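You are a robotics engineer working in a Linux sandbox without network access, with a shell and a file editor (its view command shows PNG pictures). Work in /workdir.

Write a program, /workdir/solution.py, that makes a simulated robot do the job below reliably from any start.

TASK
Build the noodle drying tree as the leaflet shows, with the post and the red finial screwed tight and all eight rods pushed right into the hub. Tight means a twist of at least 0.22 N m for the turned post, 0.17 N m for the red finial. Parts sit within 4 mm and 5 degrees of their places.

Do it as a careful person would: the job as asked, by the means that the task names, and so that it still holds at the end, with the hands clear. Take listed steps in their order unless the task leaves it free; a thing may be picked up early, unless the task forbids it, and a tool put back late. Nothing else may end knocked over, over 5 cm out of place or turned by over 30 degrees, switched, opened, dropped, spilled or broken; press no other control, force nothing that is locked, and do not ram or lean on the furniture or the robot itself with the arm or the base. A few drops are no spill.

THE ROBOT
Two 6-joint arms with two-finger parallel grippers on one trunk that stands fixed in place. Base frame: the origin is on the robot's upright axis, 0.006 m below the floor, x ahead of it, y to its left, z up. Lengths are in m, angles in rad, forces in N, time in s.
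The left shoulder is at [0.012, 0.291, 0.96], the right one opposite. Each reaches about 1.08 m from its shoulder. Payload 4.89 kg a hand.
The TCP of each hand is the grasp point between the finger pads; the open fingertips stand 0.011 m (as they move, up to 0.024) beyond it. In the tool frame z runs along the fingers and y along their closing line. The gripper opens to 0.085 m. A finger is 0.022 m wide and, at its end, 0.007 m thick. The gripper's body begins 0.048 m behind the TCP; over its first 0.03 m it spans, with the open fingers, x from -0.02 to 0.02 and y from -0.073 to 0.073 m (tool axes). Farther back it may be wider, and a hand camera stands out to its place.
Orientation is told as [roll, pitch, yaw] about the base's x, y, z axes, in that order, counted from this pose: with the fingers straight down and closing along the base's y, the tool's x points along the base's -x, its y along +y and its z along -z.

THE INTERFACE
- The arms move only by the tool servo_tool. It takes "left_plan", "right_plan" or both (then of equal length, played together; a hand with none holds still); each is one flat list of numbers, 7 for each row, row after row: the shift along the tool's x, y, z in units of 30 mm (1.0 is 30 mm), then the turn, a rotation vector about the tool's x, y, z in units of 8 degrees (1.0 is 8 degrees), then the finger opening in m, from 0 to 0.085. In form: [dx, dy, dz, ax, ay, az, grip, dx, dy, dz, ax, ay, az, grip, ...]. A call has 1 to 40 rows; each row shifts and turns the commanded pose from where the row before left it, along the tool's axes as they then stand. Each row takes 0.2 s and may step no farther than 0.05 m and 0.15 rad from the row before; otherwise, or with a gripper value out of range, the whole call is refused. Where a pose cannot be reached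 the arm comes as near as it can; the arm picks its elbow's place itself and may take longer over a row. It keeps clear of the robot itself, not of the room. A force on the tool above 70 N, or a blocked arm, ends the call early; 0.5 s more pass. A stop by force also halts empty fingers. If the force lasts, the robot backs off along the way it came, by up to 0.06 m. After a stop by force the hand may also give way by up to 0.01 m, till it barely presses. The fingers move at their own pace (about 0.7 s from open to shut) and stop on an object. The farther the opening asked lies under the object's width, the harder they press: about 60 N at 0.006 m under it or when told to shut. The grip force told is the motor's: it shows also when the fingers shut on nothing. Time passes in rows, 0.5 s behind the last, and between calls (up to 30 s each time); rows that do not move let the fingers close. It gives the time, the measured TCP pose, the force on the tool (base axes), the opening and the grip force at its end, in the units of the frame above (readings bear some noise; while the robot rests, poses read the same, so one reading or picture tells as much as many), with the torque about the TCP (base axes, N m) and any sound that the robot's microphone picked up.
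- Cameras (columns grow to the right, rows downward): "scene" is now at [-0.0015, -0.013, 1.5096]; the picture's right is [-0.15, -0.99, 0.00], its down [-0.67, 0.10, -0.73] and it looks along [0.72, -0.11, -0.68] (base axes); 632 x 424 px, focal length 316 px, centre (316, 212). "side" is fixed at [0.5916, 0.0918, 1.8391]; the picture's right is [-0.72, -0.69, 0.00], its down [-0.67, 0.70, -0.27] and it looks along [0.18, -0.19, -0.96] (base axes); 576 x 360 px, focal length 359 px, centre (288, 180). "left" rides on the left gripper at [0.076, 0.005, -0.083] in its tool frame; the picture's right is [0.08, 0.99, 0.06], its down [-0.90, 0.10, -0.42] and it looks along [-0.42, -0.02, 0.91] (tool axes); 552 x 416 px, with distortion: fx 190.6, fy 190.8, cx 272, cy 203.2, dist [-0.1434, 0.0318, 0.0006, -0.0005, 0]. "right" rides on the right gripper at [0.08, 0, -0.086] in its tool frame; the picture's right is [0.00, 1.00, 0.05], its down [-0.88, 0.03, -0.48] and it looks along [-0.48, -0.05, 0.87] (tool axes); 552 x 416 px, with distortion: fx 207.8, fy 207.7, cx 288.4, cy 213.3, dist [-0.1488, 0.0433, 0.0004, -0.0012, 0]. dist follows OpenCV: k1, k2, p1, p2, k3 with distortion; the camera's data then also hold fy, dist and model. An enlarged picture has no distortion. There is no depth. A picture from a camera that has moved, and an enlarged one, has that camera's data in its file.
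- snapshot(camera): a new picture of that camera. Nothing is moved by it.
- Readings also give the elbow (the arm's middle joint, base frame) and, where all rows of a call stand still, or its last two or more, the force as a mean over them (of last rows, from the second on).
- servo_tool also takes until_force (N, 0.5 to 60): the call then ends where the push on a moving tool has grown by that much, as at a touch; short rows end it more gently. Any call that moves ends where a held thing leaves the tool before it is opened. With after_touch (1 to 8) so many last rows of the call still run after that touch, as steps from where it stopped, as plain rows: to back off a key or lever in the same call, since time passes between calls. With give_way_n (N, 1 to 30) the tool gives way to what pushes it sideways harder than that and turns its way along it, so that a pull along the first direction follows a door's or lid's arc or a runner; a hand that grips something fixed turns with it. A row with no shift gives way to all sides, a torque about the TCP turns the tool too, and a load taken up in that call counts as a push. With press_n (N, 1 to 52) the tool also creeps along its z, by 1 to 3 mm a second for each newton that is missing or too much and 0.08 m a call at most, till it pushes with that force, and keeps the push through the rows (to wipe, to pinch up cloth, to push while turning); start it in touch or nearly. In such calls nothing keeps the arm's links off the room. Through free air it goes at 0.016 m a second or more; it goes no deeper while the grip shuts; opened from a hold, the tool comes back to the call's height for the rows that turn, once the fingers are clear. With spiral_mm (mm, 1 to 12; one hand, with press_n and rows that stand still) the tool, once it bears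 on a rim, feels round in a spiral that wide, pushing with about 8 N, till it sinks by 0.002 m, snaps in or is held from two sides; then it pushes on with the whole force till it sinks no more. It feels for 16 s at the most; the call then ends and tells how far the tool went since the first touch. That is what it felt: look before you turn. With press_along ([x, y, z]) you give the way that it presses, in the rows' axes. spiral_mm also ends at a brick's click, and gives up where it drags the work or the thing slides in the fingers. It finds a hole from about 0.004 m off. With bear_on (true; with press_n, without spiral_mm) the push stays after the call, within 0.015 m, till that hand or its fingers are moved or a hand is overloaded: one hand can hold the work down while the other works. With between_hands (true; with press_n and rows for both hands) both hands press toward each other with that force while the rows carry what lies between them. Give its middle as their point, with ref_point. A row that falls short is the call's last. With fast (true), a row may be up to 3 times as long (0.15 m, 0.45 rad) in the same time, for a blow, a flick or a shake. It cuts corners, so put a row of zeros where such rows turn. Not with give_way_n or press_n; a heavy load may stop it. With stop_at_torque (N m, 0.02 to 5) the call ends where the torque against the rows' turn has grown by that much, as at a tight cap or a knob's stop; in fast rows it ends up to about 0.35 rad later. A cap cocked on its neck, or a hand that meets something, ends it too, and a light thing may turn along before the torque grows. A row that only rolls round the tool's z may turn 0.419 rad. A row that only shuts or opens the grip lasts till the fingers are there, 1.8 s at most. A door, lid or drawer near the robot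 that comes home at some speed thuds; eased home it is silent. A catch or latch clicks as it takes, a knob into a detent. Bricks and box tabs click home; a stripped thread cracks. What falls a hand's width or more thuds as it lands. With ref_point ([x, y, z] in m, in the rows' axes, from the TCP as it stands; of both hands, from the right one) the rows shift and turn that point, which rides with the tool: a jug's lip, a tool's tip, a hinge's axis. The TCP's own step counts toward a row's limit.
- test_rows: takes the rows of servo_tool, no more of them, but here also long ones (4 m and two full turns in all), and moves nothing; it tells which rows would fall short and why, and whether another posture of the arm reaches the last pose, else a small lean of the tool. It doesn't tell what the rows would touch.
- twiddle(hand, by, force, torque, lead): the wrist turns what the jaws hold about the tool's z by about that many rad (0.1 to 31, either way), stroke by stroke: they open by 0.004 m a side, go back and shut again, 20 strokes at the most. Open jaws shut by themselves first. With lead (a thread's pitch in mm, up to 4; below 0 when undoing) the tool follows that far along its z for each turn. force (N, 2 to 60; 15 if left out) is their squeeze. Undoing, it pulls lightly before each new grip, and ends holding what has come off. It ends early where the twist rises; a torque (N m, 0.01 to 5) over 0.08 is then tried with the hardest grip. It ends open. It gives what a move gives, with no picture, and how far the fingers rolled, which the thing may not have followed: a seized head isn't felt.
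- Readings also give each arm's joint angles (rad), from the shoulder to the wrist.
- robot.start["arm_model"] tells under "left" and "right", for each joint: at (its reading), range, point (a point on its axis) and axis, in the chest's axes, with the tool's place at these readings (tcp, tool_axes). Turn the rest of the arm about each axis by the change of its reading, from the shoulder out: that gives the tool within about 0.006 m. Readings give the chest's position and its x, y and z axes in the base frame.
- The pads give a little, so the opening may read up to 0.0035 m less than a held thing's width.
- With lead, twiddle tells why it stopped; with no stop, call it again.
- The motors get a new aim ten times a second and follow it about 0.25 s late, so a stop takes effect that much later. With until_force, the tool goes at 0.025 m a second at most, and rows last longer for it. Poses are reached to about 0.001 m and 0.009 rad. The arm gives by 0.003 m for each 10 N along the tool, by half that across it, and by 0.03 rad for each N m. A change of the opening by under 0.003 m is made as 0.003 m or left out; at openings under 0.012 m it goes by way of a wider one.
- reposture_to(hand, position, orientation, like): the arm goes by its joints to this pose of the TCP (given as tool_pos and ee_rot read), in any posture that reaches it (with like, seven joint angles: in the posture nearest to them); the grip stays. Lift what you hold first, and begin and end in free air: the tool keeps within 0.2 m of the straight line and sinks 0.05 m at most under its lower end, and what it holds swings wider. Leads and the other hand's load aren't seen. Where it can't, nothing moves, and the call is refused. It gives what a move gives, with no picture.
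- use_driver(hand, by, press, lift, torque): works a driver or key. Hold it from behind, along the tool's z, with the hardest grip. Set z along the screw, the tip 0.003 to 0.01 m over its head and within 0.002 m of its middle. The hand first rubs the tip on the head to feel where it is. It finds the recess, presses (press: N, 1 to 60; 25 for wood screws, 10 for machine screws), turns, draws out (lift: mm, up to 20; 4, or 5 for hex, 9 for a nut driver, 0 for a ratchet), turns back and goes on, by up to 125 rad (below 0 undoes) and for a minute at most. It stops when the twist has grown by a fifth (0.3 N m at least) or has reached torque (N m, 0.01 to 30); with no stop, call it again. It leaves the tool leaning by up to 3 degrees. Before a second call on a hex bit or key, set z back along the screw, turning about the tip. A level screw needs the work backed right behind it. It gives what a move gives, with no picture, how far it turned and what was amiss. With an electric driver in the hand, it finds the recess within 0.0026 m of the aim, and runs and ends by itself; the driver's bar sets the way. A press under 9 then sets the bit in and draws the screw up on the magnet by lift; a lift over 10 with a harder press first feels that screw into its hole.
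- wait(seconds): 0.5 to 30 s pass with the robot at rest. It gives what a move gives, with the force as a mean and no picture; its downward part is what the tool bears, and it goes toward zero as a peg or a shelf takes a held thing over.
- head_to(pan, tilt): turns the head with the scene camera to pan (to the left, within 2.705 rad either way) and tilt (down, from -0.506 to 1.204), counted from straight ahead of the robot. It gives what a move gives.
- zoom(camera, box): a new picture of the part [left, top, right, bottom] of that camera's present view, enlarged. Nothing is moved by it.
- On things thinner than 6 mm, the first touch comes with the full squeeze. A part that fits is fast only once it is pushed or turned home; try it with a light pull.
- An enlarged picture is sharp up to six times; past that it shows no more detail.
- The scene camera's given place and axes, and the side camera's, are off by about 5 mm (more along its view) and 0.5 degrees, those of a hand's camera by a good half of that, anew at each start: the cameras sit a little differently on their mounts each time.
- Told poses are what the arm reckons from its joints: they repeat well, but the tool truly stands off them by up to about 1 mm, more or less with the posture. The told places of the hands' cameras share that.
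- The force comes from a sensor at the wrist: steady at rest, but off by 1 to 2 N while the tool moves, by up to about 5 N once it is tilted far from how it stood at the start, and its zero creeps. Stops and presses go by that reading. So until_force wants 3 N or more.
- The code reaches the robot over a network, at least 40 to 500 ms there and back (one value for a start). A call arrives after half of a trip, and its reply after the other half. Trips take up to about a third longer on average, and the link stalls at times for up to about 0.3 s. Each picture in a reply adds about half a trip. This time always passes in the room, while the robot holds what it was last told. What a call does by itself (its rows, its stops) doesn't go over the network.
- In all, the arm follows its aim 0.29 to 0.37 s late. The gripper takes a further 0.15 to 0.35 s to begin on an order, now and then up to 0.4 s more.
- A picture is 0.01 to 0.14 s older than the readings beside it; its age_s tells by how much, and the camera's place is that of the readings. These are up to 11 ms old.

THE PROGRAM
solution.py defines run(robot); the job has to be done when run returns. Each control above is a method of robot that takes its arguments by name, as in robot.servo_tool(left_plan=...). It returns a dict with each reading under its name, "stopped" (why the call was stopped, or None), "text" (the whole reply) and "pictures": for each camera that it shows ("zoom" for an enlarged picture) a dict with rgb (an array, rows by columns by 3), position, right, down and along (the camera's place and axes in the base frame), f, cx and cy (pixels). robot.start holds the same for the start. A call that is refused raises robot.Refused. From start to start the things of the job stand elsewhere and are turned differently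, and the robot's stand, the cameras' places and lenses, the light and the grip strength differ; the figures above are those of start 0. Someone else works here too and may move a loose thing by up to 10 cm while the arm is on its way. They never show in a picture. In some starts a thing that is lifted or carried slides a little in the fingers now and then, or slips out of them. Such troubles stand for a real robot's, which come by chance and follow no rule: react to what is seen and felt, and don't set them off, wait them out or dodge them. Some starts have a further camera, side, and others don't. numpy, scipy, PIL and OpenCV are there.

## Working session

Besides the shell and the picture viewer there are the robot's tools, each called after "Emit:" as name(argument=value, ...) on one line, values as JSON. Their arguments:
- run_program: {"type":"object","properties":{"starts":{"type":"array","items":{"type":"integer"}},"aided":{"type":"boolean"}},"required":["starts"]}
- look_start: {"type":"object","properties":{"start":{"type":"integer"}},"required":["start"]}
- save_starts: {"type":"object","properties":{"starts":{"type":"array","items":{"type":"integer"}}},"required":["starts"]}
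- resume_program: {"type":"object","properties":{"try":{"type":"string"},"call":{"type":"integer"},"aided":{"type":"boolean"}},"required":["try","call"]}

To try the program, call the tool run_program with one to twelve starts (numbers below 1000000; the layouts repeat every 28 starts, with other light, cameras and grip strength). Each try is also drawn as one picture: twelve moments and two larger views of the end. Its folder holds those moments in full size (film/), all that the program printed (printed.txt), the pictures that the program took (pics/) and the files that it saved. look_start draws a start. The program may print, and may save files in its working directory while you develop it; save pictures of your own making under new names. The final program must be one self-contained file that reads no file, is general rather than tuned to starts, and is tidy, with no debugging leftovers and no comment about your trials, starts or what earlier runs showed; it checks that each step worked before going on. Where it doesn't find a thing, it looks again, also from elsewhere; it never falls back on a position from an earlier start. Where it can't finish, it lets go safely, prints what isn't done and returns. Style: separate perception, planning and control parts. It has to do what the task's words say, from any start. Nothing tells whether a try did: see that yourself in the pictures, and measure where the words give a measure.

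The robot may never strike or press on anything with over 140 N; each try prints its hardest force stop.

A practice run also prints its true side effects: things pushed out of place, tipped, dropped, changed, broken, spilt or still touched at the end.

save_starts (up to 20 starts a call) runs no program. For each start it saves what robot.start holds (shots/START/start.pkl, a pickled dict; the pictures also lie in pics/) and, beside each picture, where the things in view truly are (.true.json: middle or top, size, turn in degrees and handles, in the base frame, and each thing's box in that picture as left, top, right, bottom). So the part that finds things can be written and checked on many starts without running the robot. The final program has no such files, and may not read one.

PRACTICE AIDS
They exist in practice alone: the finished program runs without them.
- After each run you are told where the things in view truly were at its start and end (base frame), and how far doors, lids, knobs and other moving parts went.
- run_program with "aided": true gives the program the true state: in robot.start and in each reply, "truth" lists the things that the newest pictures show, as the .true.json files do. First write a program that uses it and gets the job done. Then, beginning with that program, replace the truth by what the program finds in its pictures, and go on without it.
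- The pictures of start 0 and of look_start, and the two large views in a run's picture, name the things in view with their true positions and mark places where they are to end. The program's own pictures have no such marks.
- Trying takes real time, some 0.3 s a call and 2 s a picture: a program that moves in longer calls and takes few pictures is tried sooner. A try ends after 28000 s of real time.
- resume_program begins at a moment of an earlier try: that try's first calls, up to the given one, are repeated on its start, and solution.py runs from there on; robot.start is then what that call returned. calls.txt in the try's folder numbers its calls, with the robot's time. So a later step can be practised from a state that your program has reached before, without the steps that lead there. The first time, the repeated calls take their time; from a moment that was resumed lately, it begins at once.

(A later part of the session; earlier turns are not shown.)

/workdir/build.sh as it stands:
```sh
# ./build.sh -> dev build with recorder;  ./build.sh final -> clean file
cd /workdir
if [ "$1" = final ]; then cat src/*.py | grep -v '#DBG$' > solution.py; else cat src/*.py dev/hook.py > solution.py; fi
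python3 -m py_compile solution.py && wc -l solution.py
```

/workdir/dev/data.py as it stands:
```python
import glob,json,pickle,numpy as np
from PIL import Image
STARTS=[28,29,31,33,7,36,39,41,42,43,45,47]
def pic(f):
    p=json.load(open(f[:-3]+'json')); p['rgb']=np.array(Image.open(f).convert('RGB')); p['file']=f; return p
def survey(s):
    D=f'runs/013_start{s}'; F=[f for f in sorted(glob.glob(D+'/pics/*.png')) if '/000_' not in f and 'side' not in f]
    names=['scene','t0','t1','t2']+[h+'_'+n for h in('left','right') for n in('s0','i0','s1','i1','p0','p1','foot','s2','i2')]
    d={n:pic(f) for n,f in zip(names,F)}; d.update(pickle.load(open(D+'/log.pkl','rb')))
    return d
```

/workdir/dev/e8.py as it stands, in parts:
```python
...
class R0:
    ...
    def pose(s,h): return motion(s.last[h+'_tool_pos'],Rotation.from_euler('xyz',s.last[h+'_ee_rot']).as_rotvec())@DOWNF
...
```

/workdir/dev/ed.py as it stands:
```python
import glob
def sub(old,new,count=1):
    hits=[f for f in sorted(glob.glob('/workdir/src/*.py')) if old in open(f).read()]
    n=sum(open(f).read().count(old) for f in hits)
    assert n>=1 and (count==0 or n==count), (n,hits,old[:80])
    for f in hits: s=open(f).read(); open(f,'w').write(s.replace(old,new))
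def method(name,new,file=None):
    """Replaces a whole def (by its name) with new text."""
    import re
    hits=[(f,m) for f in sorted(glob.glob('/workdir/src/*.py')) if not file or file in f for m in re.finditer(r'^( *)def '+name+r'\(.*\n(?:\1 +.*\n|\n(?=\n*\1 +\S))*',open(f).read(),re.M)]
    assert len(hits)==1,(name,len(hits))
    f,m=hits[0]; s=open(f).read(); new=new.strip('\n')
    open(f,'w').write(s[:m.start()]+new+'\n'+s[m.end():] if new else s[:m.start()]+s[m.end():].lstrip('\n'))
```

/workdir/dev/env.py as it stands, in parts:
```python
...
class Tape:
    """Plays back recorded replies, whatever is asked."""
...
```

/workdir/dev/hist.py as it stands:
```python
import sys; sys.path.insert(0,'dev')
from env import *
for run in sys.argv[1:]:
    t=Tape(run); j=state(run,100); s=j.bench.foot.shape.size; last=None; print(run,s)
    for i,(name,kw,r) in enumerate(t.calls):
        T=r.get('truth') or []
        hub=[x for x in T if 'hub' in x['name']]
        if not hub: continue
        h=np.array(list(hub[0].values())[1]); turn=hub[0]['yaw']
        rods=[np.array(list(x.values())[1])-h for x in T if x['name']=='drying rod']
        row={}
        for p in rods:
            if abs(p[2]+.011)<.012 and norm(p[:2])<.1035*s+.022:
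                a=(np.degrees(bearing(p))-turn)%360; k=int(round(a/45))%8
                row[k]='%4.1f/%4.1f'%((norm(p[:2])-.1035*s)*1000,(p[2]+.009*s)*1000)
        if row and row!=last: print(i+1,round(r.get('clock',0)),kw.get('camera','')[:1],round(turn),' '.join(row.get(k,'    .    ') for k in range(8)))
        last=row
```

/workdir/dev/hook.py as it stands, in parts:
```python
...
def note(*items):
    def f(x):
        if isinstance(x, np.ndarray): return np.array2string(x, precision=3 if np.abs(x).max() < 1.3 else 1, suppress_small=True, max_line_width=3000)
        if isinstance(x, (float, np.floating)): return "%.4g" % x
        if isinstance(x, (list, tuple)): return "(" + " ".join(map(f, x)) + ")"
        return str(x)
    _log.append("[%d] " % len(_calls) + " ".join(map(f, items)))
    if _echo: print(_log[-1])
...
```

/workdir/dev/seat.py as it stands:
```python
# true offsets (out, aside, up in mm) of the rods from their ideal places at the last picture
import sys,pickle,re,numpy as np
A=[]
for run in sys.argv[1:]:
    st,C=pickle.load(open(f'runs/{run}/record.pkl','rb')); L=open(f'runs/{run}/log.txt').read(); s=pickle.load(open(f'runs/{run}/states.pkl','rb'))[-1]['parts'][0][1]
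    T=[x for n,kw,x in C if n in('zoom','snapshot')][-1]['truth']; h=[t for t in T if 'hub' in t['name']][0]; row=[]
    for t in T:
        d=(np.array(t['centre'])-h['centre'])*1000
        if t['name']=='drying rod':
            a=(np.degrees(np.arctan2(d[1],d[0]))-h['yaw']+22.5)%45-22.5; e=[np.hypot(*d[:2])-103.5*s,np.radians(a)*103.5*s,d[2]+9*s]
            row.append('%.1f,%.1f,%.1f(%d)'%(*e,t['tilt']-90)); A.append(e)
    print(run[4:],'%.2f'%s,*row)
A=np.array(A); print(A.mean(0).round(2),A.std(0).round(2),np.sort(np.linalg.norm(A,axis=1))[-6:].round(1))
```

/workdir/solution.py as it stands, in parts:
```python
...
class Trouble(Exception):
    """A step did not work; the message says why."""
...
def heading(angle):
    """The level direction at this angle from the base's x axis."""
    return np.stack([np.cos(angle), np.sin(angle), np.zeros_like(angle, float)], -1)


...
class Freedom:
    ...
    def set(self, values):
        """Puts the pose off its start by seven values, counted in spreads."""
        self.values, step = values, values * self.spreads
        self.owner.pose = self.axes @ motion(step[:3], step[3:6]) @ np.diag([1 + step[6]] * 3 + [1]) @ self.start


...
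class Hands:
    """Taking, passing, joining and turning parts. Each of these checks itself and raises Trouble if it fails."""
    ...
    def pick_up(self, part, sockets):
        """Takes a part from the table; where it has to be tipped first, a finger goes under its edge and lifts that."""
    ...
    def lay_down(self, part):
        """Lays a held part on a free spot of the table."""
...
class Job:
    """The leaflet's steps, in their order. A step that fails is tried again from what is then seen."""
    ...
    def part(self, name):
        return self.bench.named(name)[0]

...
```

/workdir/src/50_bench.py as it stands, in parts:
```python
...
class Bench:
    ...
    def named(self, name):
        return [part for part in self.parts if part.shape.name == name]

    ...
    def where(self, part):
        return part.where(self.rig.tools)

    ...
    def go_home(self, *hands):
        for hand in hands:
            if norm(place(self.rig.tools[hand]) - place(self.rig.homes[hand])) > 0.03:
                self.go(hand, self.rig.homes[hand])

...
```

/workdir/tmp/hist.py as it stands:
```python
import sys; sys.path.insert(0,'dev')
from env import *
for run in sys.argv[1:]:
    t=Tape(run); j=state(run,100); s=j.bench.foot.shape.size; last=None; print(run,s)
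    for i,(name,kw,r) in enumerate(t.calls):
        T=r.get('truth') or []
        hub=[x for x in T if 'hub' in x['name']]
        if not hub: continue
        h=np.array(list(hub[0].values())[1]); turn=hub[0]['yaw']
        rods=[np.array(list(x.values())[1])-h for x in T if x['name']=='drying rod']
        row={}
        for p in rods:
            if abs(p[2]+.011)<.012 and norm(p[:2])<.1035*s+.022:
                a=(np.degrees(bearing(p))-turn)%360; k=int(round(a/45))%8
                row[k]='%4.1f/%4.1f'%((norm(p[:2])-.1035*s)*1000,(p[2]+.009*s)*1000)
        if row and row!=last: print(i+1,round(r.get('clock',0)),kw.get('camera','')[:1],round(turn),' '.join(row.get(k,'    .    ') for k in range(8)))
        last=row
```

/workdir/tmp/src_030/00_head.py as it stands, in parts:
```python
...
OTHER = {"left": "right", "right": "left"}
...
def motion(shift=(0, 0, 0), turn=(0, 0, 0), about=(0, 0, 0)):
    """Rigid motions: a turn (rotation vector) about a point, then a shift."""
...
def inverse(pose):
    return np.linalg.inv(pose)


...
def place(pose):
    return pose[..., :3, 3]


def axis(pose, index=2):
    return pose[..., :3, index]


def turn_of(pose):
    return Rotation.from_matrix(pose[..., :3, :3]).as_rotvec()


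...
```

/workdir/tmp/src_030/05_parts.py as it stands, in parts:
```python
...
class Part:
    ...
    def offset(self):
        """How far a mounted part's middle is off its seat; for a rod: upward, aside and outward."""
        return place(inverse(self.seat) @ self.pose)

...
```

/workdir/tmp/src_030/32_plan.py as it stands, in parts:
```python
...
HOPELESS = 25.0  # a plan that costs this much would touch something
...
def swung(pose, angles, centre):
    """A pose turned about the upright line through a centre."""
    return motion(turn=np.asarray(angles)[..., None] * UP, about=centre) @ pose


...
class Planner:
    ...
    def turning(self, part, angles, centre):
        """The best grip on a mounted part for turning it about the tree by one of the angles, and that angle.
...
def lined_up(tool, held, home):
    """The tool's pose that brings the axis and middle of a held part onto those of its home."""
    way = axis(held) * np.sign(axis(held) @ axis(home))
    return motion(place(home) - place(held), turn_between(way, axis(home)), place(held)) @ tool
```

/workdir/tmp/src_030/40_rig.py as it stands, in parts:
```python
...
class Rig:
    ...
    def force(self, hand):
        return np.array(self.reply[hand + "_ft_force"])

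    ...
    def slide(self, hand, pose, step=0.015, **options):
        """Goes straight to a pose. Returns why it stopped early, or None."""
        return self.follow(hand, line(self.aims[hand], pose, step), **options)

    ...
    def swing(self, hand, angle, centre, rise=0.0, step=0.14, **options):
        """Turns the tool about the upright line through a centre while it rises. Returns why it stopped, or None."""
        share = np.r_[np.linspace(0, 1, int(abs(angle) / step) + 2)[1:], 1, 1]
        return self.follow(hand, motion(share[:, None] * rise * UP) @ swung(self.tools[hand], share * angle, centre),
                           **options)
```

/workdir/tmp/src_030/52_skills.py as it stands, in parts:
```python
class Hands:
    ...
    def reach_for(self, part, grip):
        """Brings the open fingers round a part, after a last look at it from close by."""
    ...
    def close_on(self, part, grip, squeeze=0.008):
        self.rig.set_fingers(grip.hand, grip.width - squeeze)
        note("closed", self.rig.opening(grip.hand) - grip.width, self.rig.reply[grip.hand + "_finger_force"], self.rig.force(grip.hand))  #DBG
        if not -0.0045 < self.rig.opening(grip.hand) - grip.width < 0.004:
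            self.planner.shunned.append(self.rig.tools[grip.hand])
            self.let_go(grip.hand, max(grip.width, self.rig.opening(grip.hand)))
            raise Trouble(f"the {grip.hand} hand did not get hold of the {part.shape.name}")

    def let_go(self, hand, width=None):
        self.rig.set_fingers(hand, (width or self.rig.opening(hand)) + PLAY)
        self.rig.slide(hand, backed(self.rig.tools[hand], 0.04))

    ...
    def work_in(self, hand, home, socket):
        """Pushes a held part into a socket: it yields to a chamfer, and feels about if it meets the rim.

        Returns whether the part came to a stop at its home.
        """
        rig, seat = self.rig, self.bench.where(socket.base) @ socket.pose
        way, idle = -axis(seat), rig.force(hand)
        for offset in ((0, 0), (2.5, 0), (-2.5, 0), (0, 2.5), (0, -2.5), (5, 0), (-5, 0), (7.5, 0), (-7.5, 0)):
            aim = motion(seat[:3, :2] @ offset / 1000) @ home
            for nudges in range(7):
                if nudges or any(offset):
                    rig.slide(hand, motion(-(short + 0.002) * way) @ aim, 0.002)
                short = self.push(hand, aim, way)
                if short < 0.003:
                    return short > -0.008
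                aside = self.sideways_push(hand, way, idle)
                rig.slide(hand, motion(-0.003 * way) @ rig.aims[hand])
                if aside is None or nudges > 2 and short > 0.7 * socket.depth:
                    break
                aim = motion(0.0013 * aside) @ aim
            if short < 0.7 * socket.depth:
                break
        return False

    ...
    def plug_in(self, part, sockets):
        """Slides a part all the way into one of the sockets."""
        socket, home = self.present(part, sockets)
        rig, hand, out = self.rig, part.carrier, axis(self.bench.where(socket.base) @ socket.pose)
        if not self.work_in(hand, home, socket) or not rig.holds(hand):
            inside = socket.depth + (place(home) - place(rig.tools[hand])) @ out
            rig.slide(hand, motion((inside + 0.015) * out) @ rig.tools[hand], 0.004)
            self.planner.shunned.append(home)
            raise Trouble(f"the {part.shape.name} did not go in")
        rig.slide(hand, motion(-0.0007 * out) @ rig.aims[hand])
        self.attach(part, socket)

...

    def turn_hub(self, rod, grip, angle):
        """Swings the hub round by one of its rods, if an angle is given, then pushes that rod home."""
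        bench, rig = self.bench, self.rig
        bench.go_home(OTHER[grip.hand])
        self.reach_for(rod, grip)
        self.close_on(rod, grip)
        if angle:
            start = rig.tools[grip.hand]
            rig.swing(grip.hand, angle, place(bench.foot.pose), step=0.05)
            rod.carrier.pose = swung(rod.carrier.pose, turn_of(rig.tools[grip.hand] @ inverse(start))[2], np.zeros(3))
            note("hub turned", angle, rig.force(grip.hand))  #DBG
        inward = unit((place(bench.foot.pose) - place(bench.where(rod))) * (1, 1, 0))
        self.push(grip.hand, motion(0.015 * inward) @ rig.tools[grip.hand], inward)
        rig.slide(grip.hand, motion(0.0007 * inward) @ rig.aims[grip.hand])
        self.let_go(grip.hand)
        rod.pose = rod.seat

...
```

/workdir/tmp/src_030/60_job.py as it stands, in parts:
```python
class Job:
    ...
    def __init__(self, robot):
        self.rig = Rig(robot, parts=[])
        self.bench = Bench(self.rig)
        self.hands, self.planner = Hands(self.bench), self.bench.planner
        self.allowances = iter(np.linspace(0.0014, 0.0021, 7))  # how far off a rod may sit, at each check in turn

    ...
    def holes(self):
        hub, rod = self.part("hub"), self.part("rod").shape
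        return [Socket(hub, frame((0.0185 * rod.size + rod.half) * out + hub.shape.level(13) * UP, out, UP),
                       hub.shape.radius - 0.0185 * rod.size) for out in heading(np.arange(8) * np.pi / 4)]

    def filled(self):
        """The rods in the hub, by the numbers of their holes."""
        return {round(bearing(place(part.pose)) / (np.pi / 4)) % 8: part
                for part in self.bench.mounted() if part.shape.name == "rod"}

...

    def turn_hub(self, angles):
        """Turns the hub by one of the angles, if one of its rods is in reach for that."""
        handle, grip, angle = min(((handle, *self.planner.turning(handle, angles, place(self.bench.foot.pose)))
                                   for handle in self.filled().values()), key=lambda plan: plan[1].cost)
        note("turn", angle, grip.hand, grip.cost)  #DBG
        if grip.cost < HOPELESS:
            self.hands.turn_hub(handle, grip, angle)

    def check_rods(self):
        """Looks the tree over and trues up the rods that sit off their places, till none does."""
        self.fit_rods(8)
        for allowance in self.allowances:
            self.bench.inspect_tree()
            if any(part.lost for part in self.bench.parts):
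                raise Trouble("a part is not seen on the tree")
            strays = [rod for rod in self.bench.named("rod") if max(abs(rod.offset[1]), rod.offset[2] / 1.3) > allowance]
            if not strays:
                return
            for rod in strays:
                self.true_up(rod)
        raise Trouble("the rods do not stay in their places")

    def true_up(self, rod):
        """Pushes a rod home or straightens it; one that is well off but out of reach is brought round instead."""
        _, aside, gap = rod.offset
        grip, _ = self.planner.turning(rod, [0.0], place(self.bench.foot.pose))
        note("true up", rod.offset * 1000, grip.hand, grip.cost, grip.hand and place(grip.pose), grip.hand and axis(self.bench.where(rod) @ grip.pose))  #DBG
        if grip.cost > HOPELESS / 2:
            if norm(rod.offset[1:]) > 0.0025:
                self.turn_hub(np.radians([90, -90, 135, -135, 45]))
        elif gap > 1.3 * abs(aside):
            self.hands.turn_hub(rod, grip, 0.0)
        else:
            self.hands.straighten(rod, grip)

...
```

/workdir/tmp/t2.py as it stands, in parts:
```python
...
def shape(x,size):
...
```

```bash
cd /workdir && python3 - <<'EOF'
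import sys,re; sys.path.insert(0,'dev')
from env import *
for run,ns in (('031_start112',range(399,409)),('031_start115',range(362,387))):
    t=Tape(run); print(run)
    for n in ns:
        name,kw,r=t.calls[n-1]; h='left' if 'left_plan' in kw else 'right'
        if name!='servo_tool': print(n,name,kw.get('camera')); continue
        extra=[l for l in r['text'].split('\n') if l and not re.match(r'(left|right|clock|chest|head)',l)]
        print(n,h[0],len(kw[h+'_plan'])//7,r['clock'],r[h+'_tool_pos'],r[h+'_ee_rot'],r[h+'_ft_force'],r[h+'_moment'],r[h+'_opening'],str(extra)[:110])
EOF
python3 dev/hist.py 031_start112 | awk '$1>=400 && $1<=408'; python3 dev/hist.py 031_start115 | awk '$1>=360 && $1<=386'
```

```text
031_start112
399 r 3 967.4 [0.9014, -0.0636, 0.9435] [0.529, -0.119, 0.019] [2.5, -1.6, -2.2] [0.4, 0.33, 0.32] 0.0108 []
400 r 32 969.8 [0.895, -0.0648, 0.9444] [0.529, -0.117, 0.019] [1.3, -1.0, -0.7] [0.29, 0.32, 0.27] 0.0108 ["stopped in row 8 (right hand): the force on the tool changed by as much as was asked; the commanded pose now
401 r 26 971.4 [0.8948, -0.065, 0.9444] [0.529, -0.117, 0.019] [1.5, -1.2, -1.4] [0.35, 0.29, 0.28] 0.0108 ["stopped in row 4 (right hand): the force on the tool changed by as much as was asked; the commanded pose now
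402 r 4 973.4 [0.8937, -0.0648, 0.9445] [0.527, -0.122, 0.019] [2.4, -1.2, -0.6] [0.38, 0.36, 0.29] 0.0108 []
403 r 1 974.6 [0.8951, -0.0646, 0.9442] [0.527, -0.117, 0.019] [1.3, -0.1, -1.4] [0.23, 0.2, 0.23] 0.0108 []
404 r 1 975.9 [0.8964, -0.064, 0.9444] [0.527, -0.124, 0.019] [2.2, -1.3, -1.8] [0.32, 0.3, 0.31] 0.0108 []
405 r 28 981.2 [0.8736, -0.0668, 0.9453] [0.527, -0.126, 0.019] [3.2, -0.7, -1.8] [0.22, 0.3, 0.3] 0.0108 ["stopped in row 22 (right hand): the force on the tool changed by as much as was asked; the commanded pose no
406 r 8 982.7 [0.8735, -0.0668, 0.9452] [0.527, -0.126, 0.019] [3.8, -0.3, -2.3] [0.22, 0.28, 0.29] 0.0108 ["stopped in row 3 (right hand): the force on the tool changed by as much as was asked; the commanded pose now
407 r 1 983.9 [0.8735, -0.0668, 0.9453] [0.527, -0.126, 0.017] [5.8, -0.8, -2.0] [0.28, 0.31, 0.3] 0.0108 []
408 r 3 986.0 [0.8722, -0.0666, 0.9453] [0.527, -0.126, 0.017] [2.4, -0.8, -1.3] [0.23, 0.32, 0.31] 0.0216 []
031_start115
362 r 33 810.2 [0.8905, -0.0756, 0.9455] [0.178, -0.122, -1.056] [2.2, 0.9, 0.5] [-0.1, 0.3, -0.03] 0.0116 ["stopped in row 9 (right hand): the force on the tool changed by as much as was asked; the commanded pose now
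363 r 28 814.8 [0.8797, -0.0578, 0.9449] [0.173, -0.117, -1.054] [1.5, 0.6, 0.8] [0.01, 0.28, 0.01] 0.0116 ["stopped in row 20 (right hand): the force on the tool changed by as much as was asked; the commanded pose no
364 r 10 816.5 [0.8787, -0.0564, 0.9443] [0.176, -0.119, -1.054] [2.3, -1.0, 0.4] [-0.01, 0.24, 0.0] 0.0116 ["stopped in row 5 (right hand): the force on the tool changed by as much as was asked; the commanded pose now
365 r 9 817.9 [0.8788, -0.0564, 0.9442] [0.174, -0.117, -1.052] [2.3, -0.9, 1.0] [-0.01, 0.23, -0.02] 0.0116 ["stopped in row 4 (right hand): the force on the tool changed by as much as was asked; the commanded pose now
366 r 1 818.9 [0.8787, -0.056, 0.9441] [0.174, -0.117, -1.052] [1.5, 0.4, 0.3] [-0.09, 0.19, -0.02] 0.0116 []
367 r 3 820.7 [0.8786, -0.056, 0.9441] [0.174, -0.117, -1.052] [1.4, 0.5, 0.2] [-0.06, 0.19, -0.01] 0.0228 []
368 r 3 822.1 [0.8705, -0.0553, 0.9817] [0.174, -0.117, -1.052] [1.6, 0.5, 0.2] [-0.05, 0.22, -0.03] 0.0228 []
369 r 17 830.0 [0.4599, -0.3766, 1.2084] [0.002, -0.004, -0.005] [0.9, -0.4, -0.1] [0.07, 0.11, 0.01] 0.0228 []
370 l 24 835.8 [0.8371, 0.2694, 0.8239] [0.005, -0.131, -2.635] [-0.2, 0.5, 0.1] [-0.09, -0.04, 0.01] 0.0467 []
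371 snapshot left
372 l 4 837.7 [0.836, 0.2679, 0.8042] [0.005, -0.131, -2.644] [0.1, 0.1, 0.5] [-0.02, -0.01, 0.0] 0.0228 []
373 l 8 840.1 [0.8327, 0.2662, 0.7746] [-0.003, -0.128, -2.642] [0.1, 0.3, 0.3] [-0.05, 0.0, 0.01] 0.0228 []
374 l 3 842.1 [0.8328, 0.2661, 0.7746] [-0.003, -0.128, -2.642] [0.2, 0.2, 0.6] [-0.04, 0.01, 0.01] 0.0116 []
375 l 5 843.9 [0.8348, 0.2671, 0.8228] [-0.003, -0.128, -2.642] [-0.2, 0.5, -0.6] [-0.1, -0.02, -0.01] 0.0116 []
376 zoom left
377 l 36 852.8 [0.9185, 0.0759, 1.0293] [-0.353, -0.119, 0.581] [1.7, 0.2, 0.1] [-0.03, 0.24, -0.12] 0.0116 []
378 zoom left
379 zoom left
380 l 3 854.7 [0.944, 0.1113, 0.9759] [-0.349, -0.119, 0.614] [1.5, -0.3, 0.1] [0.03, 0.19, -0.08] 0.0116 []
381 zoom left
382 zoom scene
383 l 5 857.2 [0.943, 0.111, 0.948] [-0.349, -0.134, 0.614] [1.7, -0.2, 0.6] [0.04, 0.25, -0.08] 0.0116 []
384 l 3 858.6 [0.9343, 0.1057, 0.948] [-0.349, -0.134, 0.612] [2.0, 0.2, 0.2] [-0.01, 0.28, -0.11] 0.0116 []
385 l 33 864.7 [0.9094, 0.0907, 0.9476] [-0.351, -0.14, 0.616] [3.1, 0.4, -0.5] [0.0, 0.23, -0.09] 0.0116 ["stopped in row 27 (left hand): the force on the tool changed by as much as was asked; the commanded pose now
386 l 9 866.1 [0.9092, 0.0906, 0.9477] [-0.351, -0.138, 0.616] [2.5, 0.3, -0.2] [0.0, 0.27, -0.11] 0.0116 ["stopped in row 4 (left hand): the force on the tool changed by as much as was asked; the commanded pose now 
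400 970  -85  0.5/-2.6  0.4/-1.6 21.5/-0.6  0.2/-2.6  0.4/-1.6  0.9/-1.6  0.4/-1.6  1.2/-1.6
401 971  -85  0.6/-2.6 -0.2/-1.6 21.5/-0.6  0.2/-2.6  0.5/-1.6  0.3/-1.6  0.4/-1.6  0.6/-1.6
402 973  -85  0.6/-1.6 -0.2/-2.6 20.5/ 0.4  0.2/-2.6  0.5/-1.6  0.3/-1.6  0.4/-1.6  0.6/-1.6
403 975  -85  0.6/-2.6 -0.2/-2.6 21.5/-0.6  0.2/-2.6  0.5/-1.6  0.3/-1.6  0.4/-1.6  0.6/-1.6
404 976  -85  0.6/-2.6 -0.2/-1.6     .      0.2/-2.6  0.5/-1.6  0.3/-1.6  0.4/-1.6  0.6/-1.6
405 981  -85  0.3/-2.6  0.9/-1.6 -0.6/ 1.4  1.1/-2.6  0.7/-1.6  8.5/-3.6 13.6/-6.6  5.1/-2.6
406 983  -85  0.2/-2.6  0.9/-1.6 -0.6/ 0.4  1.1/-2.6  0.7/-1.6  8.5/-3.6 14.6/-6.6  5.8/-2.6
407 984  -85  0.3/-2.6  1.7/-1.6  0.4/ 1.4  1.7/-2.6  0.6/-1.6  7.8/-3.6 13.6/-6.6  5.1/-2.6
408 986  -85  0.3/-2.6  0.9/-1.6  0.5/-1.6  1.1/-2.6  0.7/-1.6  8.5/-3.6 13.6/-6.6  5.1/-2.6
362 810  -148  0.2/-2.1  1.3/-1.1     .         .         .      1.1/-2.1  0.2/-2.1  0.8/-2.1
363 815  -148  0.2/-2.1 -0.1/-2.1  1.0/-0.1     .         .      1.9/-2.1  1.5/-2.1  0.8/-2.1
364 816  -148  1.0/-2.1  1.1/-2.1  1.0/-1.1     .         .      8.0/-3.1  6.2/-3.1  0.8/-2.1
366 819  -148  1.5/-3.1  1.3/-3.1  1.0/-2.1     .         .     10.1/-5.1 13.4/-6.1  2.3/-3.1
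385 865  -147  1.5/-3.1  1.1/-3.1  0.7/-2.1     .      0.4/ 0.9 10.7/-5.1 13.8/-6.1  2.1/-3.1
386 866  -146  1.2/-3.1  0.9/-3.1  0.4/-2.1     .      1.2/ 0.9 10.7/-5.1 13.2/-6.1  1.9/-3.1
```

```bash
cd /workdir && cat > tmp/walk.py <<'EOF'
import sys,glob,pickle,numpy as np
n_runs=0
for d in sorted(glob.glob('runs/0[123]*')):
    try: st,C=pickle.load(open(d+'/record.pkl','rb')); s=pickle.load(open(d+'/states.pkl','rb'))[-1]['parts'][0][1]
    except Exception: continue
    last={}; ev=[]; most=0
    for i,(name,kw,r) in enumerate(C):
        T=r.get('truth') or []; hub=[x for x in T if 'hub' in x['name']]
        if not hub: continue
        h=np.array(hub[0]['centre'])
        for x in T:
            p=np.array(x['centre'])-h
            if x['name']=='drying rod' and abs(p[2]+.011)<.012 and np.hypot(*p[:2])<.1035*s+.022:
                k=int(round((np.degrees(np.arctan2(p[1],p[0]))-hub[0]['yaw'])%360/45))%8; g=(np.hypot(*p[:2])-.1035*s)*1000
                if k in last and g-last[k]>2.2: ev.append((i+1,k,round(last[k],1),round(g,1),'push' if kw.get('until_force') else name[:5]))
                last[k]=g
    if len(last)>=7: n_runs+=1
    if ev: print(d[5:],str(ev[:6]).replace('np.float64',''))
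print(n_runs)
EOF
python3 tmp/walk.py; grep -h offsets runs/02[123]*/log.txt | cut -c1-150 | awk '{ $2="";$3="";$4=""; print}' | head -50
```

```text
017_start39 [(628, 4, (0.7), (3.7), 'servo'), (628, 5, (1.1), (9.4), 'servo'), (628, 0, (0.3), (3.2), 'servo'), (628, 6, (1.8), (7.9), 'servo')]
019_start2 [(404, 3, (0.2), (5.9), 'push')]
030_start97 [(191, 1, (-10.3), (8.2), 'servo'), (192, 1, (-10.3), (8.2), 'servo'), (193, 1, (-10.3), (8.2), 'zoom'), (194, 1, (-10.3), (8.2), 'servo'), (195, 1, (-10.3), (8.2), 'zoom'), (196, 1, (-10.3), (8.2), 'servo')]
031_start112 [(405, 6, (0.4), (13.6), 'push'), (405, 7, (0.6), (5.1), 'push'), (405, 5, (0.3), (8.5), 'push')]
031_start115 [(364, 5, (1.9), (8.0), 'push'), (364, 6, (1.5), (6.2), 'push'), (366, 6, (6.2), (13.4), 'servo')]
50
[11]    0.1/0.1 -0.5/0.7 -2.0/-0.3 -0.4/1.4 -3.0/0.7 1.7/1.1 -2.9/1.7 2.3/1.1 0.8/0.6
[68]    0.2/0.6 -0.6/0.2 -0.7/-0.9 -0.4/1.2 -0.4/1.2 0.4/0.9 -0.9/1.8 0.3/2.6 0.8/0.3
[89]    -0.3/-0.3 -0.7/0.9 -0.9/-0.7 -0.5/1.3 -1.0/1.4 0.6/0.8 -1.3/1.9 1.0/0.4 0.6/0.6
[109]    -0.4/-0.3 -0.6/1.0 -0.8/-0.1 -0.5/1.4 -1.0/1.3 0.6/1.0 -0.7/1.9 1.1/0.6 0.7/0.8
[423]    -0.1/0.0 -0.9/0.6 0.0/1.2 0.2/0.6 -0.8/0.6 0.5/1.4 -1.0/1.1 -0.2/1.2 -0.7/0.8
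[434]    0.1/0.1 2.2/0.5 0.3/1.2 -1.0/0.5 -0.7/0.6 -0.3/1.3 -0.4/0.3 2.2/1.0 0.6/0.9
[464]    0.2/0.0 0.8/0.5 0.5/1.0 -1.0/0.8 -0.8/0.7 -0.1/1.3 -0.3/0.4 0.6/0.8 0.7/0.7
[421]    0.2/0.1 1.1/0.4 -0.3/0.4 -0.2/1.0 -0.3/1.2 2.5/1.2 -1.1/1.2 -1.2/0.9 -1.2/0.2
[441]    0.3/0.1 1.2/0.7 -0.2/0.8 -0.1/1.1 -0.3/1.2 0.9/1.3 -1.1/1.3 -1.2/1.1 -1.3/0.4
[424]    0.2/0.1 -0.1/0.6 -0.1/0.6 -0.1/0.3 0.0/0.7 0.2/0.7 -1.2/0.3 -1.0/0.9 0.6/0.9
[440]    -0.0/-0.0 -0.4/0.4 -1.6/0.4 -0.8/0.4 1.1/0.5 0.1/0.3 -0.6/0.8 0.0/0.4 -0.1/0.4
[460]    -0.0/-0.0 -0.4/0.4 -0.7/0.5 -0.7/0.5 1.2/0.6 0.0/0.3 -0.6/0.8 -0.0/0.4 -0.1/0.5
[441]    0.2/-0.1 0.9/0.9 -1.0/1.0 1.3/0.6 0.2/0.8 1.0/1.0 0.4/1.1 -0.6/1.0 -0.1/1.0
[522]    -0.2/-0.1 0.8/1.3 0.5/1.8 -0.1/1.3 0.5/1.0 0.5/1.2 -0.9/1.6 -2.6/1.4 -0.8/1.3
[542]    -0.3/-0.2 0.8/1.0 0.4/1.7 -0.2/0.9 0.3/0.8 0.4/1.0 -0.9/1.2 -0.9/1.2 -0.8/1.1
[523]    0.1/-0.0 -2.2/2.1 -2.5/0.3 -2.3/0.4 -2.3/1.3 -1.6/1.7 -2.1/1.6 -0.2/1.2 0.5/0.8
[588]    0.1/-0.1 -0.5/1.9 -1.3/0.2 -1.4/0.6 -0.4/1.3 -0.2/1.6 -0.2/1.5 -0.2/1.1 0.4/0.7
[419]    0.0/-0.1 -0.7/1.1 -1.0/1.0 -0.4/1.1 -0.4/0.7 0.0/0.8 -1.1/0.9 0.1/0.7 -0.2/1.1
[201]   
[261]   
[423]   
[583]   
[746]   
```

```bash
cd /workdir && cat > tmp/e.py <<'EOF'
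import sys; sys.path.insert(0,'dev')
from ed import *
method('turn_hub','''
    def reseat(self, rod, grip, hole, angle=0.0):
        """Grips a rod in its hole, swings the hub round by it if an angle is given, levels it and pushes it home."""
        bench, rig, hand = self.bench, self.rig, grip.hand
        bench.go_home(OTHER[hand])
        self.reach_for(rod, grip)
        self.close_on(rod, grip)
        if angle:
            start = rig.tools[hand]
            rig.swing(hand, angle, place(bench.foot.pose), step=0.05)
            hole.base.pose = swung(hole.base.pose, turn_of(rig.tools[hand] @ inverse(start))[2], np.zeros(3))
            note("hub turned", angle, rig.force(hand))  #DBG
        level = bench.where(hole.base) @ hole.pose
        home = lined_up(rig.tools[hand], bench.where(rod), level)
        rig.slide(hand, motion(max(rod.offset[2], 0.002) * axis(level)) @ home, 0.002)
        self.work_in(hand, home, hole)
        self.let_go(hand)
        rod.pose = rod.seat
''','52_')
sub('''                if short < 0.003:
                    return short > -0.008
''','''                if short < 0.003:
                    rig.slide(hand, motion(0.0007 * way) @ rig.aims[hand])  # takes up what the stop has given way
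                    return short > -0.008
''')
sub('''        rig.slide(hand, motion(-0.0007 * out) @ rig.aims[hand])
        self.attach''','''        self.attach''')
method('turn_hub','''
    def turn_hub(self, angles):
        """Turns the hub by one of the angles, if one of its rods is in reach for that."""
        plans = [(number, rod, *self.planner.turning(rod, angles, place(self.bench.foot.pose)))
                 for number, rod in self.filled().items()]
        number, rod, grip, angle = min(plans, key=lambda plan: plan[2].cost)
        note("turn", angle, grip.hand, grip.cost)  #DBG
        if grip.cost < HOPELESS:
            self.hands.reseat(rod, grip, self.holes()[number], angle)
''','60_')
sub('''            strays = [rod for rod in self.bench.named("rod") if max(abs(rod.offset[1]), rod.offset[2] / 1.3) > allowance]
            if not strays:
                return
            for rod in strays:
                self.true_up(rod)
''','''            strays = [(rod, self.holes()[number]) for number, rod in self.filled().items()
                      if max(abs(rod.offset[1]), rod.offset[2] / 1.3) > allowance]
            if not strays:
                return
            for rod, hole in strays:
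                self.true_up(rod, hole)
''')
sub('def true_up(self, rod):','def true_up(self, rod, hole):')
sub('self.hands.turn_hub(rod, grip, 0.0)','self.hands.reseat(rod, grip, hole)')
sub('np.linspace(0.0014, 0.0021, 7)','np.linspace(0.0014, 0.0022, 9)')
EOF
python3 tmp/e.py && cat dev/resume.py && ./build.sh && python3 dev/resume.py 031_start112 409 'rest(12)'
```

```text
# usage: python3 dev/resume.py RUN n 'code using job' -> solution.py for resume_program
import sys,pickle,base64,zlib,subprocess,textwrap,numpy as np
run,n,code=sys.argv[1],int(sys.argv[2]),sys.argv[3]
subprocess.run('./build.sh',shell=True)
st,C=pickle.load(open(f'runs/{run}/record.pkl','rb')); S=pickle.load(open(f'runs/{run}/states.pkl','rb'))[n]
assert C[n-1][0]=='servo_tool'
for p in st['pictures'].values(): p['rgb']=np.zeros_like(p['rgb'])
blob=base64.b64encode(zlib.compress(pickle.dumps((st,S))))
open('solution.py','a').write(f'''
import base64,zlib
_st,_S=pickle.loads(zlib.decompress(base64.b64decode({blob!r})))
def _run(robot):
    now,robot.start=robot.start,_st
    job=Job(robot); bench=job.bench; rig=job.rig; sh={{}}
    for name,size,pose,c,extra in _S['parts']:
        p=Part(sh.setdefault(name,Shape(name,size)),pose,c); vars(p).update(extra); bench.parts.append(p)
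    for p in bench.parts:
        if isinstance(p.carrier,int):
            p.carrier=bench.parts[p.carrier]
            if p.shape.name=='rod' and abs(p.seat[2,2])<1e-4: p.pose=p.seat=p.seat@motion(turn=-DROOP*Y,about=p.shape.level(12.5)*UP)
    bench.foot=bench.parts[0]; vars(bench.table).update(_S['table']); rig.asked=_S['asked']; bench.table.measure_space()
    for c,(pose,white) in _S['lenses'].items(): rig.lenses[c].pose,rig.lenses[c].white=pose,white
    rig.read(now); rig.aims=dict(rig.tools)
    global _first; _first=_st
    def rest(k=1):
        for title,step in list(job.steps())[k:]:
            note("=====",title,rig.reply["clock"]); job.persist(step)
        job.withdraw()
'''+textwrap.indent(code,'    ')+'\n')
2168 solution.py
2168 solution.py
```

Emit:
resume_program(try="runs/031_start112", call=409, aided=true)

```text
start 112: the program ran to its end; ended at 1234 s after 109 calls; force stops 0; side effects: none; picture: runs/032_start112/film.png
truly, at the start (base frame, m): marble foot middle [0.792, -0.066, 0.76], turned 105.0 degrees; eight-sided hub middle [0.978, -0.265, 0.767], turned -57.0 degrees; drying rod middle [0.921, 0.318, 0.769], turned 101.0 degrees; drying rod middle [0.929, 0.277, 0.769], turned 101.0 degrees; drying rod middle [0.937, 0.235, 0.769], turned 101.0 degrees; drying rod middle [0.944, 0.195, 0.769], turned 101.0 degrees; drying rod middle [0.779, -0.415, 0.769], turned 103.0 degrees; drying rod middle [0.789, -0.455, 0.769], turned 103.0 degrees; drying rod middle [0.796, -0.477, 0.769], turned 103.0 degrees; drying rod middle [0.808, -0.535, 0.769], turned 103.0 degrees; turned post middle [1.067, 0.089, 0.764], turned -145.0 degrees; red finial middle [0.792, -0.237, 0.76], turned -178.0 degrees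; rod rest middle [0.793, -0.474, 0.758], turned -77.0 degrees
truly, at the end (base frame, m): marble foot middle [0.792, -0.066, 0.76], turned 105.0 degrees; eight-sided hub middle [0.792, -0.066, 0.94], turned -86.0 degrees; drying rod middle [0.786, 0.032, 0.929], turned -177.0 degrees; drying rod middle [0.695, -0.073, 0.93], turned -86.0 degrees; drying rod middle [0.728, -0.139, 0.93], turned -41.0 degrees; drying rod middle [0.856, 0.008, 0.929], turned 140.0 degrees; drying rod middle [0.719, 0.0, 0.929], turned -132.0 degrees; drying rod middle [0.798, -0.163, 0.93], turned 3.0 degrees; drying rod middle [0.865, -0.131, 0.93], turned 48.0 degrees; drying rod middle [0.89, -0.06, 0.93], turned 93.0 degrees; turned post middle [0.792, -0.066, 0.867], turned -98.0 degrees; red finial middle [0.792, -0.066, 0.975], turned 80.0 degrees
calls 109 cpu 17 MB 238
```

```bash
cd /workdir && grep -E "offsets|push|lean|true up|TROUBLE" runs/032_start112/log.txt | cut -c1-130; python3 dev/seat.py 032_start112; python3 dev/resume.py 031_start115 428 'rest(12)'
```

```text
[11] offsets 0.0/-0.0 -0.0/-0.0 -0.0/0.0 -3.4/8.1 2.7/0.4 -0.2/12.8 -2.4/1.3 3.3/5.4 -0.1/1.4 -1.0/0.7 1.0/0.6
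[11] true up [-0.7 -3.4  8.1] left 1.265 [ 0.01  -0.     0.067] [ 0.033 -0.027 -0.999]
[18] push [ 0.33   0.557 -0.437] [-2.2  1.  -1.1] True
[19] push [ 0.316  0.34  -0.49 ] [-2.5  0.8 -1.4] True
[22] true up [0.1 2.7 0.4] right 1.495 [ 0.01  -0.     0.067] [-0.003  0.032 -0.999]
[32] true up [-1.2 -0.2 12.8] left 1.111 [ 0.01  -0.     0.067] [ 0.046  0.003 -0.999]
[40] push [0.086 0.142 0.418] [-2.7 -0.5 -1.2] True
[41] push [ 0.188 -0.079  0.133] [-2.2  0.1 -1. ] True
[44] true up [ 0.3 -2.4  1.3] left 1.465 [ 0.01  -0.     0.067] [ 0.002 -0.031 -1.   ]
[46] TROUBLE the rod has moved
[57] offsets -0.0/-0.0 0.0/0.0 -0.2/-0.1 -0.8/1.0 -0.9/0.6 0.4/1.5 -1.3/1.3 2.1/1.7 1.0/1.3 0.3/0.9 -3.2/7.1
[57] true up [0.1 2.1 1.7] left 1.455 [ 0.01  -0.     0.067] [ 0.025 -0.022 -0.999]
[66] true up [-0.7 -3.2  7.1] right 1.298 [ 0.01  -0.     0.067] [ 0.028  0.032 -0.999]
[74] push [-0.722  0.316 -0.112] [ 0.  -0.5 -0.9] True
[75] push [-0.706  0.101 -0.169] [-0.5 -0.8 -0.6] True
[89] offsets 0.0/-0.0 0.0/0.0 -0.2/-0.2 -1.1/1.2 -1.0/0.8 0.2/1.7 -1.6/1.3 0.9/2.1 0.8/1.1 0.2/0.9 -0.1/0.8
[89] true up [ 0.1 -1.6  1.3] right 3.162 [ 0.009 -0.     0.062] [ 0.47   0.041 -0.881]
[109] offsets 0.0/-0.1 0.1/0.1 -0.2/-0.2 -1.2/0.9 -1.0/0.5 0.1/1.4 -0.0/1.3 0.9/1.8 0.8/0.9 0.2/0.7 -0.1/0.6
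start112 0.94 1.3,-0.8,-2.6(2) 0.4,0.2,-1.6(2) 0.2,-0.4,-1.6(2) 0.9,0.2,-2.6(2) 1.5,-1.9,-2.6(2) 0.3,-0.8,-1.6(2) 0.9,-1.2,-1.6(2) 1.3,-0.8,-1.6(2)
[ 0.85 -0.68 -1.95] [0.48 0.66 0.48] [1.8 2.1 2.2 2.8 3.  3.5]
2168 solution.py
```

Emit:
resume_program(try="runs/031_start115", call=428, aided=true)

```text
start 115: the program ran to its end; ended at 1144 s after 105 calls; force stops 0; side effects: none; picture: runs/033_start115/film.png
truly, at the start (base frame, m): marble foot middle [0.828, 0.031, 0.752], turned -110.0 degrees; eight-sided hub middle [0.882, -0.15, 0.759], turned -89.0 degrees; drying rod middle [0.768, 0.38, 0.761], turned 119.0 degrees; drying rod middle [0.789, 0.342, 0.761], turned 119.0 degrees; drying rod middle [0.81, 0.304, 0.761], turned 119.0 degrees; drying rod middle [0.831, 0.266, 0.761], turned -61.0 degrees; drying rod middle [0.712, -0.25, 0.761], turned 106.0 degrees; drying rod middle [0.724, -0.291, 0.761], turned 106.0 degrees; drying rod middle [0.736, -0.333, 0.761], turned 106.0 degrees; drying rod middle [0.748, -0.375, 0.761], turned 106.0 degrees; turned post middle [1.038, 0.276, 0.756], turned 123.0 degrees; red finial middle [0.795, -0.179, 0.752], turned 19.0 degrees; rod rest middle [0.73, -0.311, 0.749], turned -74.0 degrees; rod rest middle [0.799, 0.324, 0.749], turned -61.0 degrees
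truly, at the end (base frame, m): marble foot middle [0.828, 0.031, 0.752], turned -112.0 degrees; eight-sided hub middle [0.829, 0.031, 0.942], turned -148.0 degrees; drying rod middle [0.852, 0.131, 0.93], turned 167.0 degrees; drying rod middle [0.775, 0.119, 0.93], turned -148.0 degrees; drying rod middle [0.74, -0.023, 0.93], turned -58.0 degrees; drying rod middle [0.917, 0.084, 0.93], turned 122.0 degrees; drying rod middle [0.729, 0.055, 0.93], turned -103.0 degrees; drying rod middle [0.804, -0.07, 0.93], turned -13.0 degrees; drying rod middle [0.884, -0.056, 0.93], turned 33.0 degrees; drying rod middle [0.929, 0.008, 0.93], turned 77.0 degrees; turned post middle [0.828, 0.031, 0.865], turned 39.0 degrees; red finial middle [0.828, 0.031, 0.978], turned -117.0 degrees
calls 105 cpu 11 MB 209
```

```bash
cd /workdir && grep -E "offsets|push|lean|TROUBLE" runs/033_start115/log.txt | cut -c1-130; python3 dev/seat.py 033_start115 | tail -1; python3 dev/hist.py 032_start112 | awk '($1>=16 && $1<=22) || ($1>=38 && $1<=45) || ($1>=72 && $1<=79)'; python3 dev/seat.py $(cd runs; ls -d 031_* | grep -v -E "112|115") | tail -1
```

```text
[11] offsets -0.0/0.0 -0.1/-0.0 0.0/0.0 0.6/-0.2 2.1/1.5 -4.7/13.2 -2.0/9.5 0.1/0.1 1.5/1.0 0.8/2.7 -0.9/0.4
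[27] push [ 0.237  0.156 -0.498] [-0.7  2.4  0. ] True
[28] push [ 0.13   0.079 -0.448] [-0.3  1.6 -0.2] True
[38] push [ 0.426  0.068 -0.792] [ 1.1  1.7 -0.2] True
[39] push [ 0.438  0.188 -0.865] [ 1.1  2.1 -0.1] True
[60] push [-0.159 -0.203  0.627] [-0.3  0.7  0. ] True
[61] push [-0.052  0.083  0.285] [0.7 0.4 0.1] True
[75] offsets -0.1/0.0 -0.1/0.0 -0.0/-0.1 0.9/0.7 0.5/1.7 1.9/0.8 -0.3/0.5 -1.4/0.4 0.6/1.4 0.4/0.9 -1.7/0.9
[105] offsets -0.1/0.0 -0.1/0.0 -0.0/-0.2 0.7/0.6 0.5/1.7 0.5/0.9 -0.4/0.5 -1.5/0.3 0.6/1.3 0.4/0.9 -0.4/1.1
[ 0.9  -0.71 -3.11] [0.57 0.79 0.  ] [3.2 3.3 3.4 3.6 3.9 3.9]
17 1029  -86  0.2/-2.6  0.2/-1.6  0.5/-1.6  1.7/-2.6  1.6/-1.6  8.1/-0.6 13.5/-6.6  5.0/-2.6
18 1032  -86  1.2/-2.6  0.1/-1.6  0.4/-1.6  0.2/-2.6  0.5/-1.6  1.1/ 0.4 14.4/-6.6  5.7/-2.6
20 1034  -86  0.2/-2.6  0.2/-2.6  0.4/-1.6  0.9/-2.6  1.5/-1.6  1.1/ 0.4 14.4/-5.6  5.0/-2.6
21 1037  -86  1.2/-2.6  0.9/-1.6  1.4/-1.6  1.6/-2.6  0.4/-1.6  0.3/-1.6 13.4/-6.6  5.0/-2.6
38 1078  -86  1.2/-1.6  0.9/-1.6  0.4/-1.6  0.3/-1.6  1.3/-1.6  1.5/-2.6 13.4/-5.6  7.6/-3.6
39 1080  -86  1.3/-1.6  0.9/-1.6  0.4/-1.6  0.3/-2.6  1.3/-1.6  1.5/-2.6 13.4/-2.6  7.6/-2.6
40 1084  -87  1.3/-1.6  1.5/-1.6  1.4/-1.6  0.2/-2.6  1.2/-2.6  1.5/-2.6  1.4/-2.6  6.8/-2.6
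41 1085  -87  1.3/-1.6  1.5/-1.6  1.4/-1.6  0.2/-1.6  1.2/-1.6  0.8/-2.6  0.4/-2.6  6.8/-3.6
43 1088  -87  1.3/-1.6  1.5/-1.6  1.4/-1.6  0.9/-2.6  1.2/-2.6  0.8/-2.6  0.4/-1.6  6.8/-2.6
72 1153  -86  1.4/-1.6  1.5/-1.6  1.4/-1.6  0.9/-2.6  1.2/-1.6  0.9/-2.6  0.4/-1.6  6.8/-2.6
73 1155  -87  1.3/-1.6  1.5/-1.6  1.4/-1.6  0.2/-2.6  1.2/-2.6  1.5/-2.6  0.4/-1.6  8.0/-0.6
74 1157  -87  0.3/-1.6  1.5/-1.6  1.4/-2.6  0.9/-2.6  1.2/-2.6  1.5/-2.6  0.3/-1.6  0.2/-0.6
75 1159  -86  0.4/-1.6  0.9/-1.6  1.4/-2.6  0.9/-2.6  1.3/-2.6  1.5/-2.6  0.4/-1.6  0.2/-0.6
77 1162  -86  0.4/-1.6  0.9/-1.6  1.4/-1.6  0.9/-2.6  1.3/-2.6  1.5/-2.6  0.4/-1.6  0.2/-1.6
[ 0.76  0.1  -2.29] [0.51 0.75 0.46] [3.1 3.1 3.2 3.3 3.5 3.6]
```

```bash
cd /workdir && cat > dev/chaos2.py <<'EOF'

# ---- development: foot believed elsewhere, parts laid down, a rod pulled out ----
_done = set(); _rng = []
_fetch = Hands.fetch
def _chaos_fetch(self, part, sockets):
    if not _rng: _rng.append(np.random.default_rng(int(abs(self.bench.foot.pose[0, 3]) * 1e6)))
    rng = _rng[0]
    if part.carrier is None: self.pick_up(part, sockets)
    if part.shape.name not in _done:
        _done.add(part.shape.name); _fetch(self, part, sockets)
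        self.lay_down(part); part.lost = True
        note("CHAOS laid", part.shape.name, place(part.pose), axis(part.pose))
        raise Trouble("laid down")
    if "foot" not in _done:
        _done.add("foot"); shift = heading(np.array(rng.uniform(0, 6.28))) * rng.uniform(0.04, 0.1)
        self.bench.foot.pose = motion(shift) @ self.bench.foot.pose
        note("CHAOS foot", shift)
    return _fetch(self, part, sockets)
Hands.fetch = _chaos_fetch
_fit_rods = Job.fit_rods
def _chaos_rods(self, count):
    _fit_rods(self, count)
    if "pull" not in _done and count >= 5 and (count == 8 or _rng[0].random() < 0.2):
        _done.add("pull"); b, rig = self.bench, self.rig
        plans = [(rod, self.planner.turning(rod, [0.0], place(b.foot.pose))[0]) for rod in self.filled().values()]
        plans = [p for p in plans if p[1].cost < 3]
        rod, grip = plans[_rng[0].integers(len(plans))]
        b.go_home(OTHER[grip.hand]); self.hands.reach_for(rod, grip); self.hands.close_on(rod, grip)
        rig.slide(grip.hand, motion(0.026 * axis(b.where(rod))) @ rig.tools[grip.hand], 0.003)
        self.hands.let_go(grip.hand); note("CHAOS pulled")
Job.fit_rods = _chaos_rods
EOF
./build.sh && cat dev/chaos2.py >> solution.py
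```

```text
2168 solution.py
```

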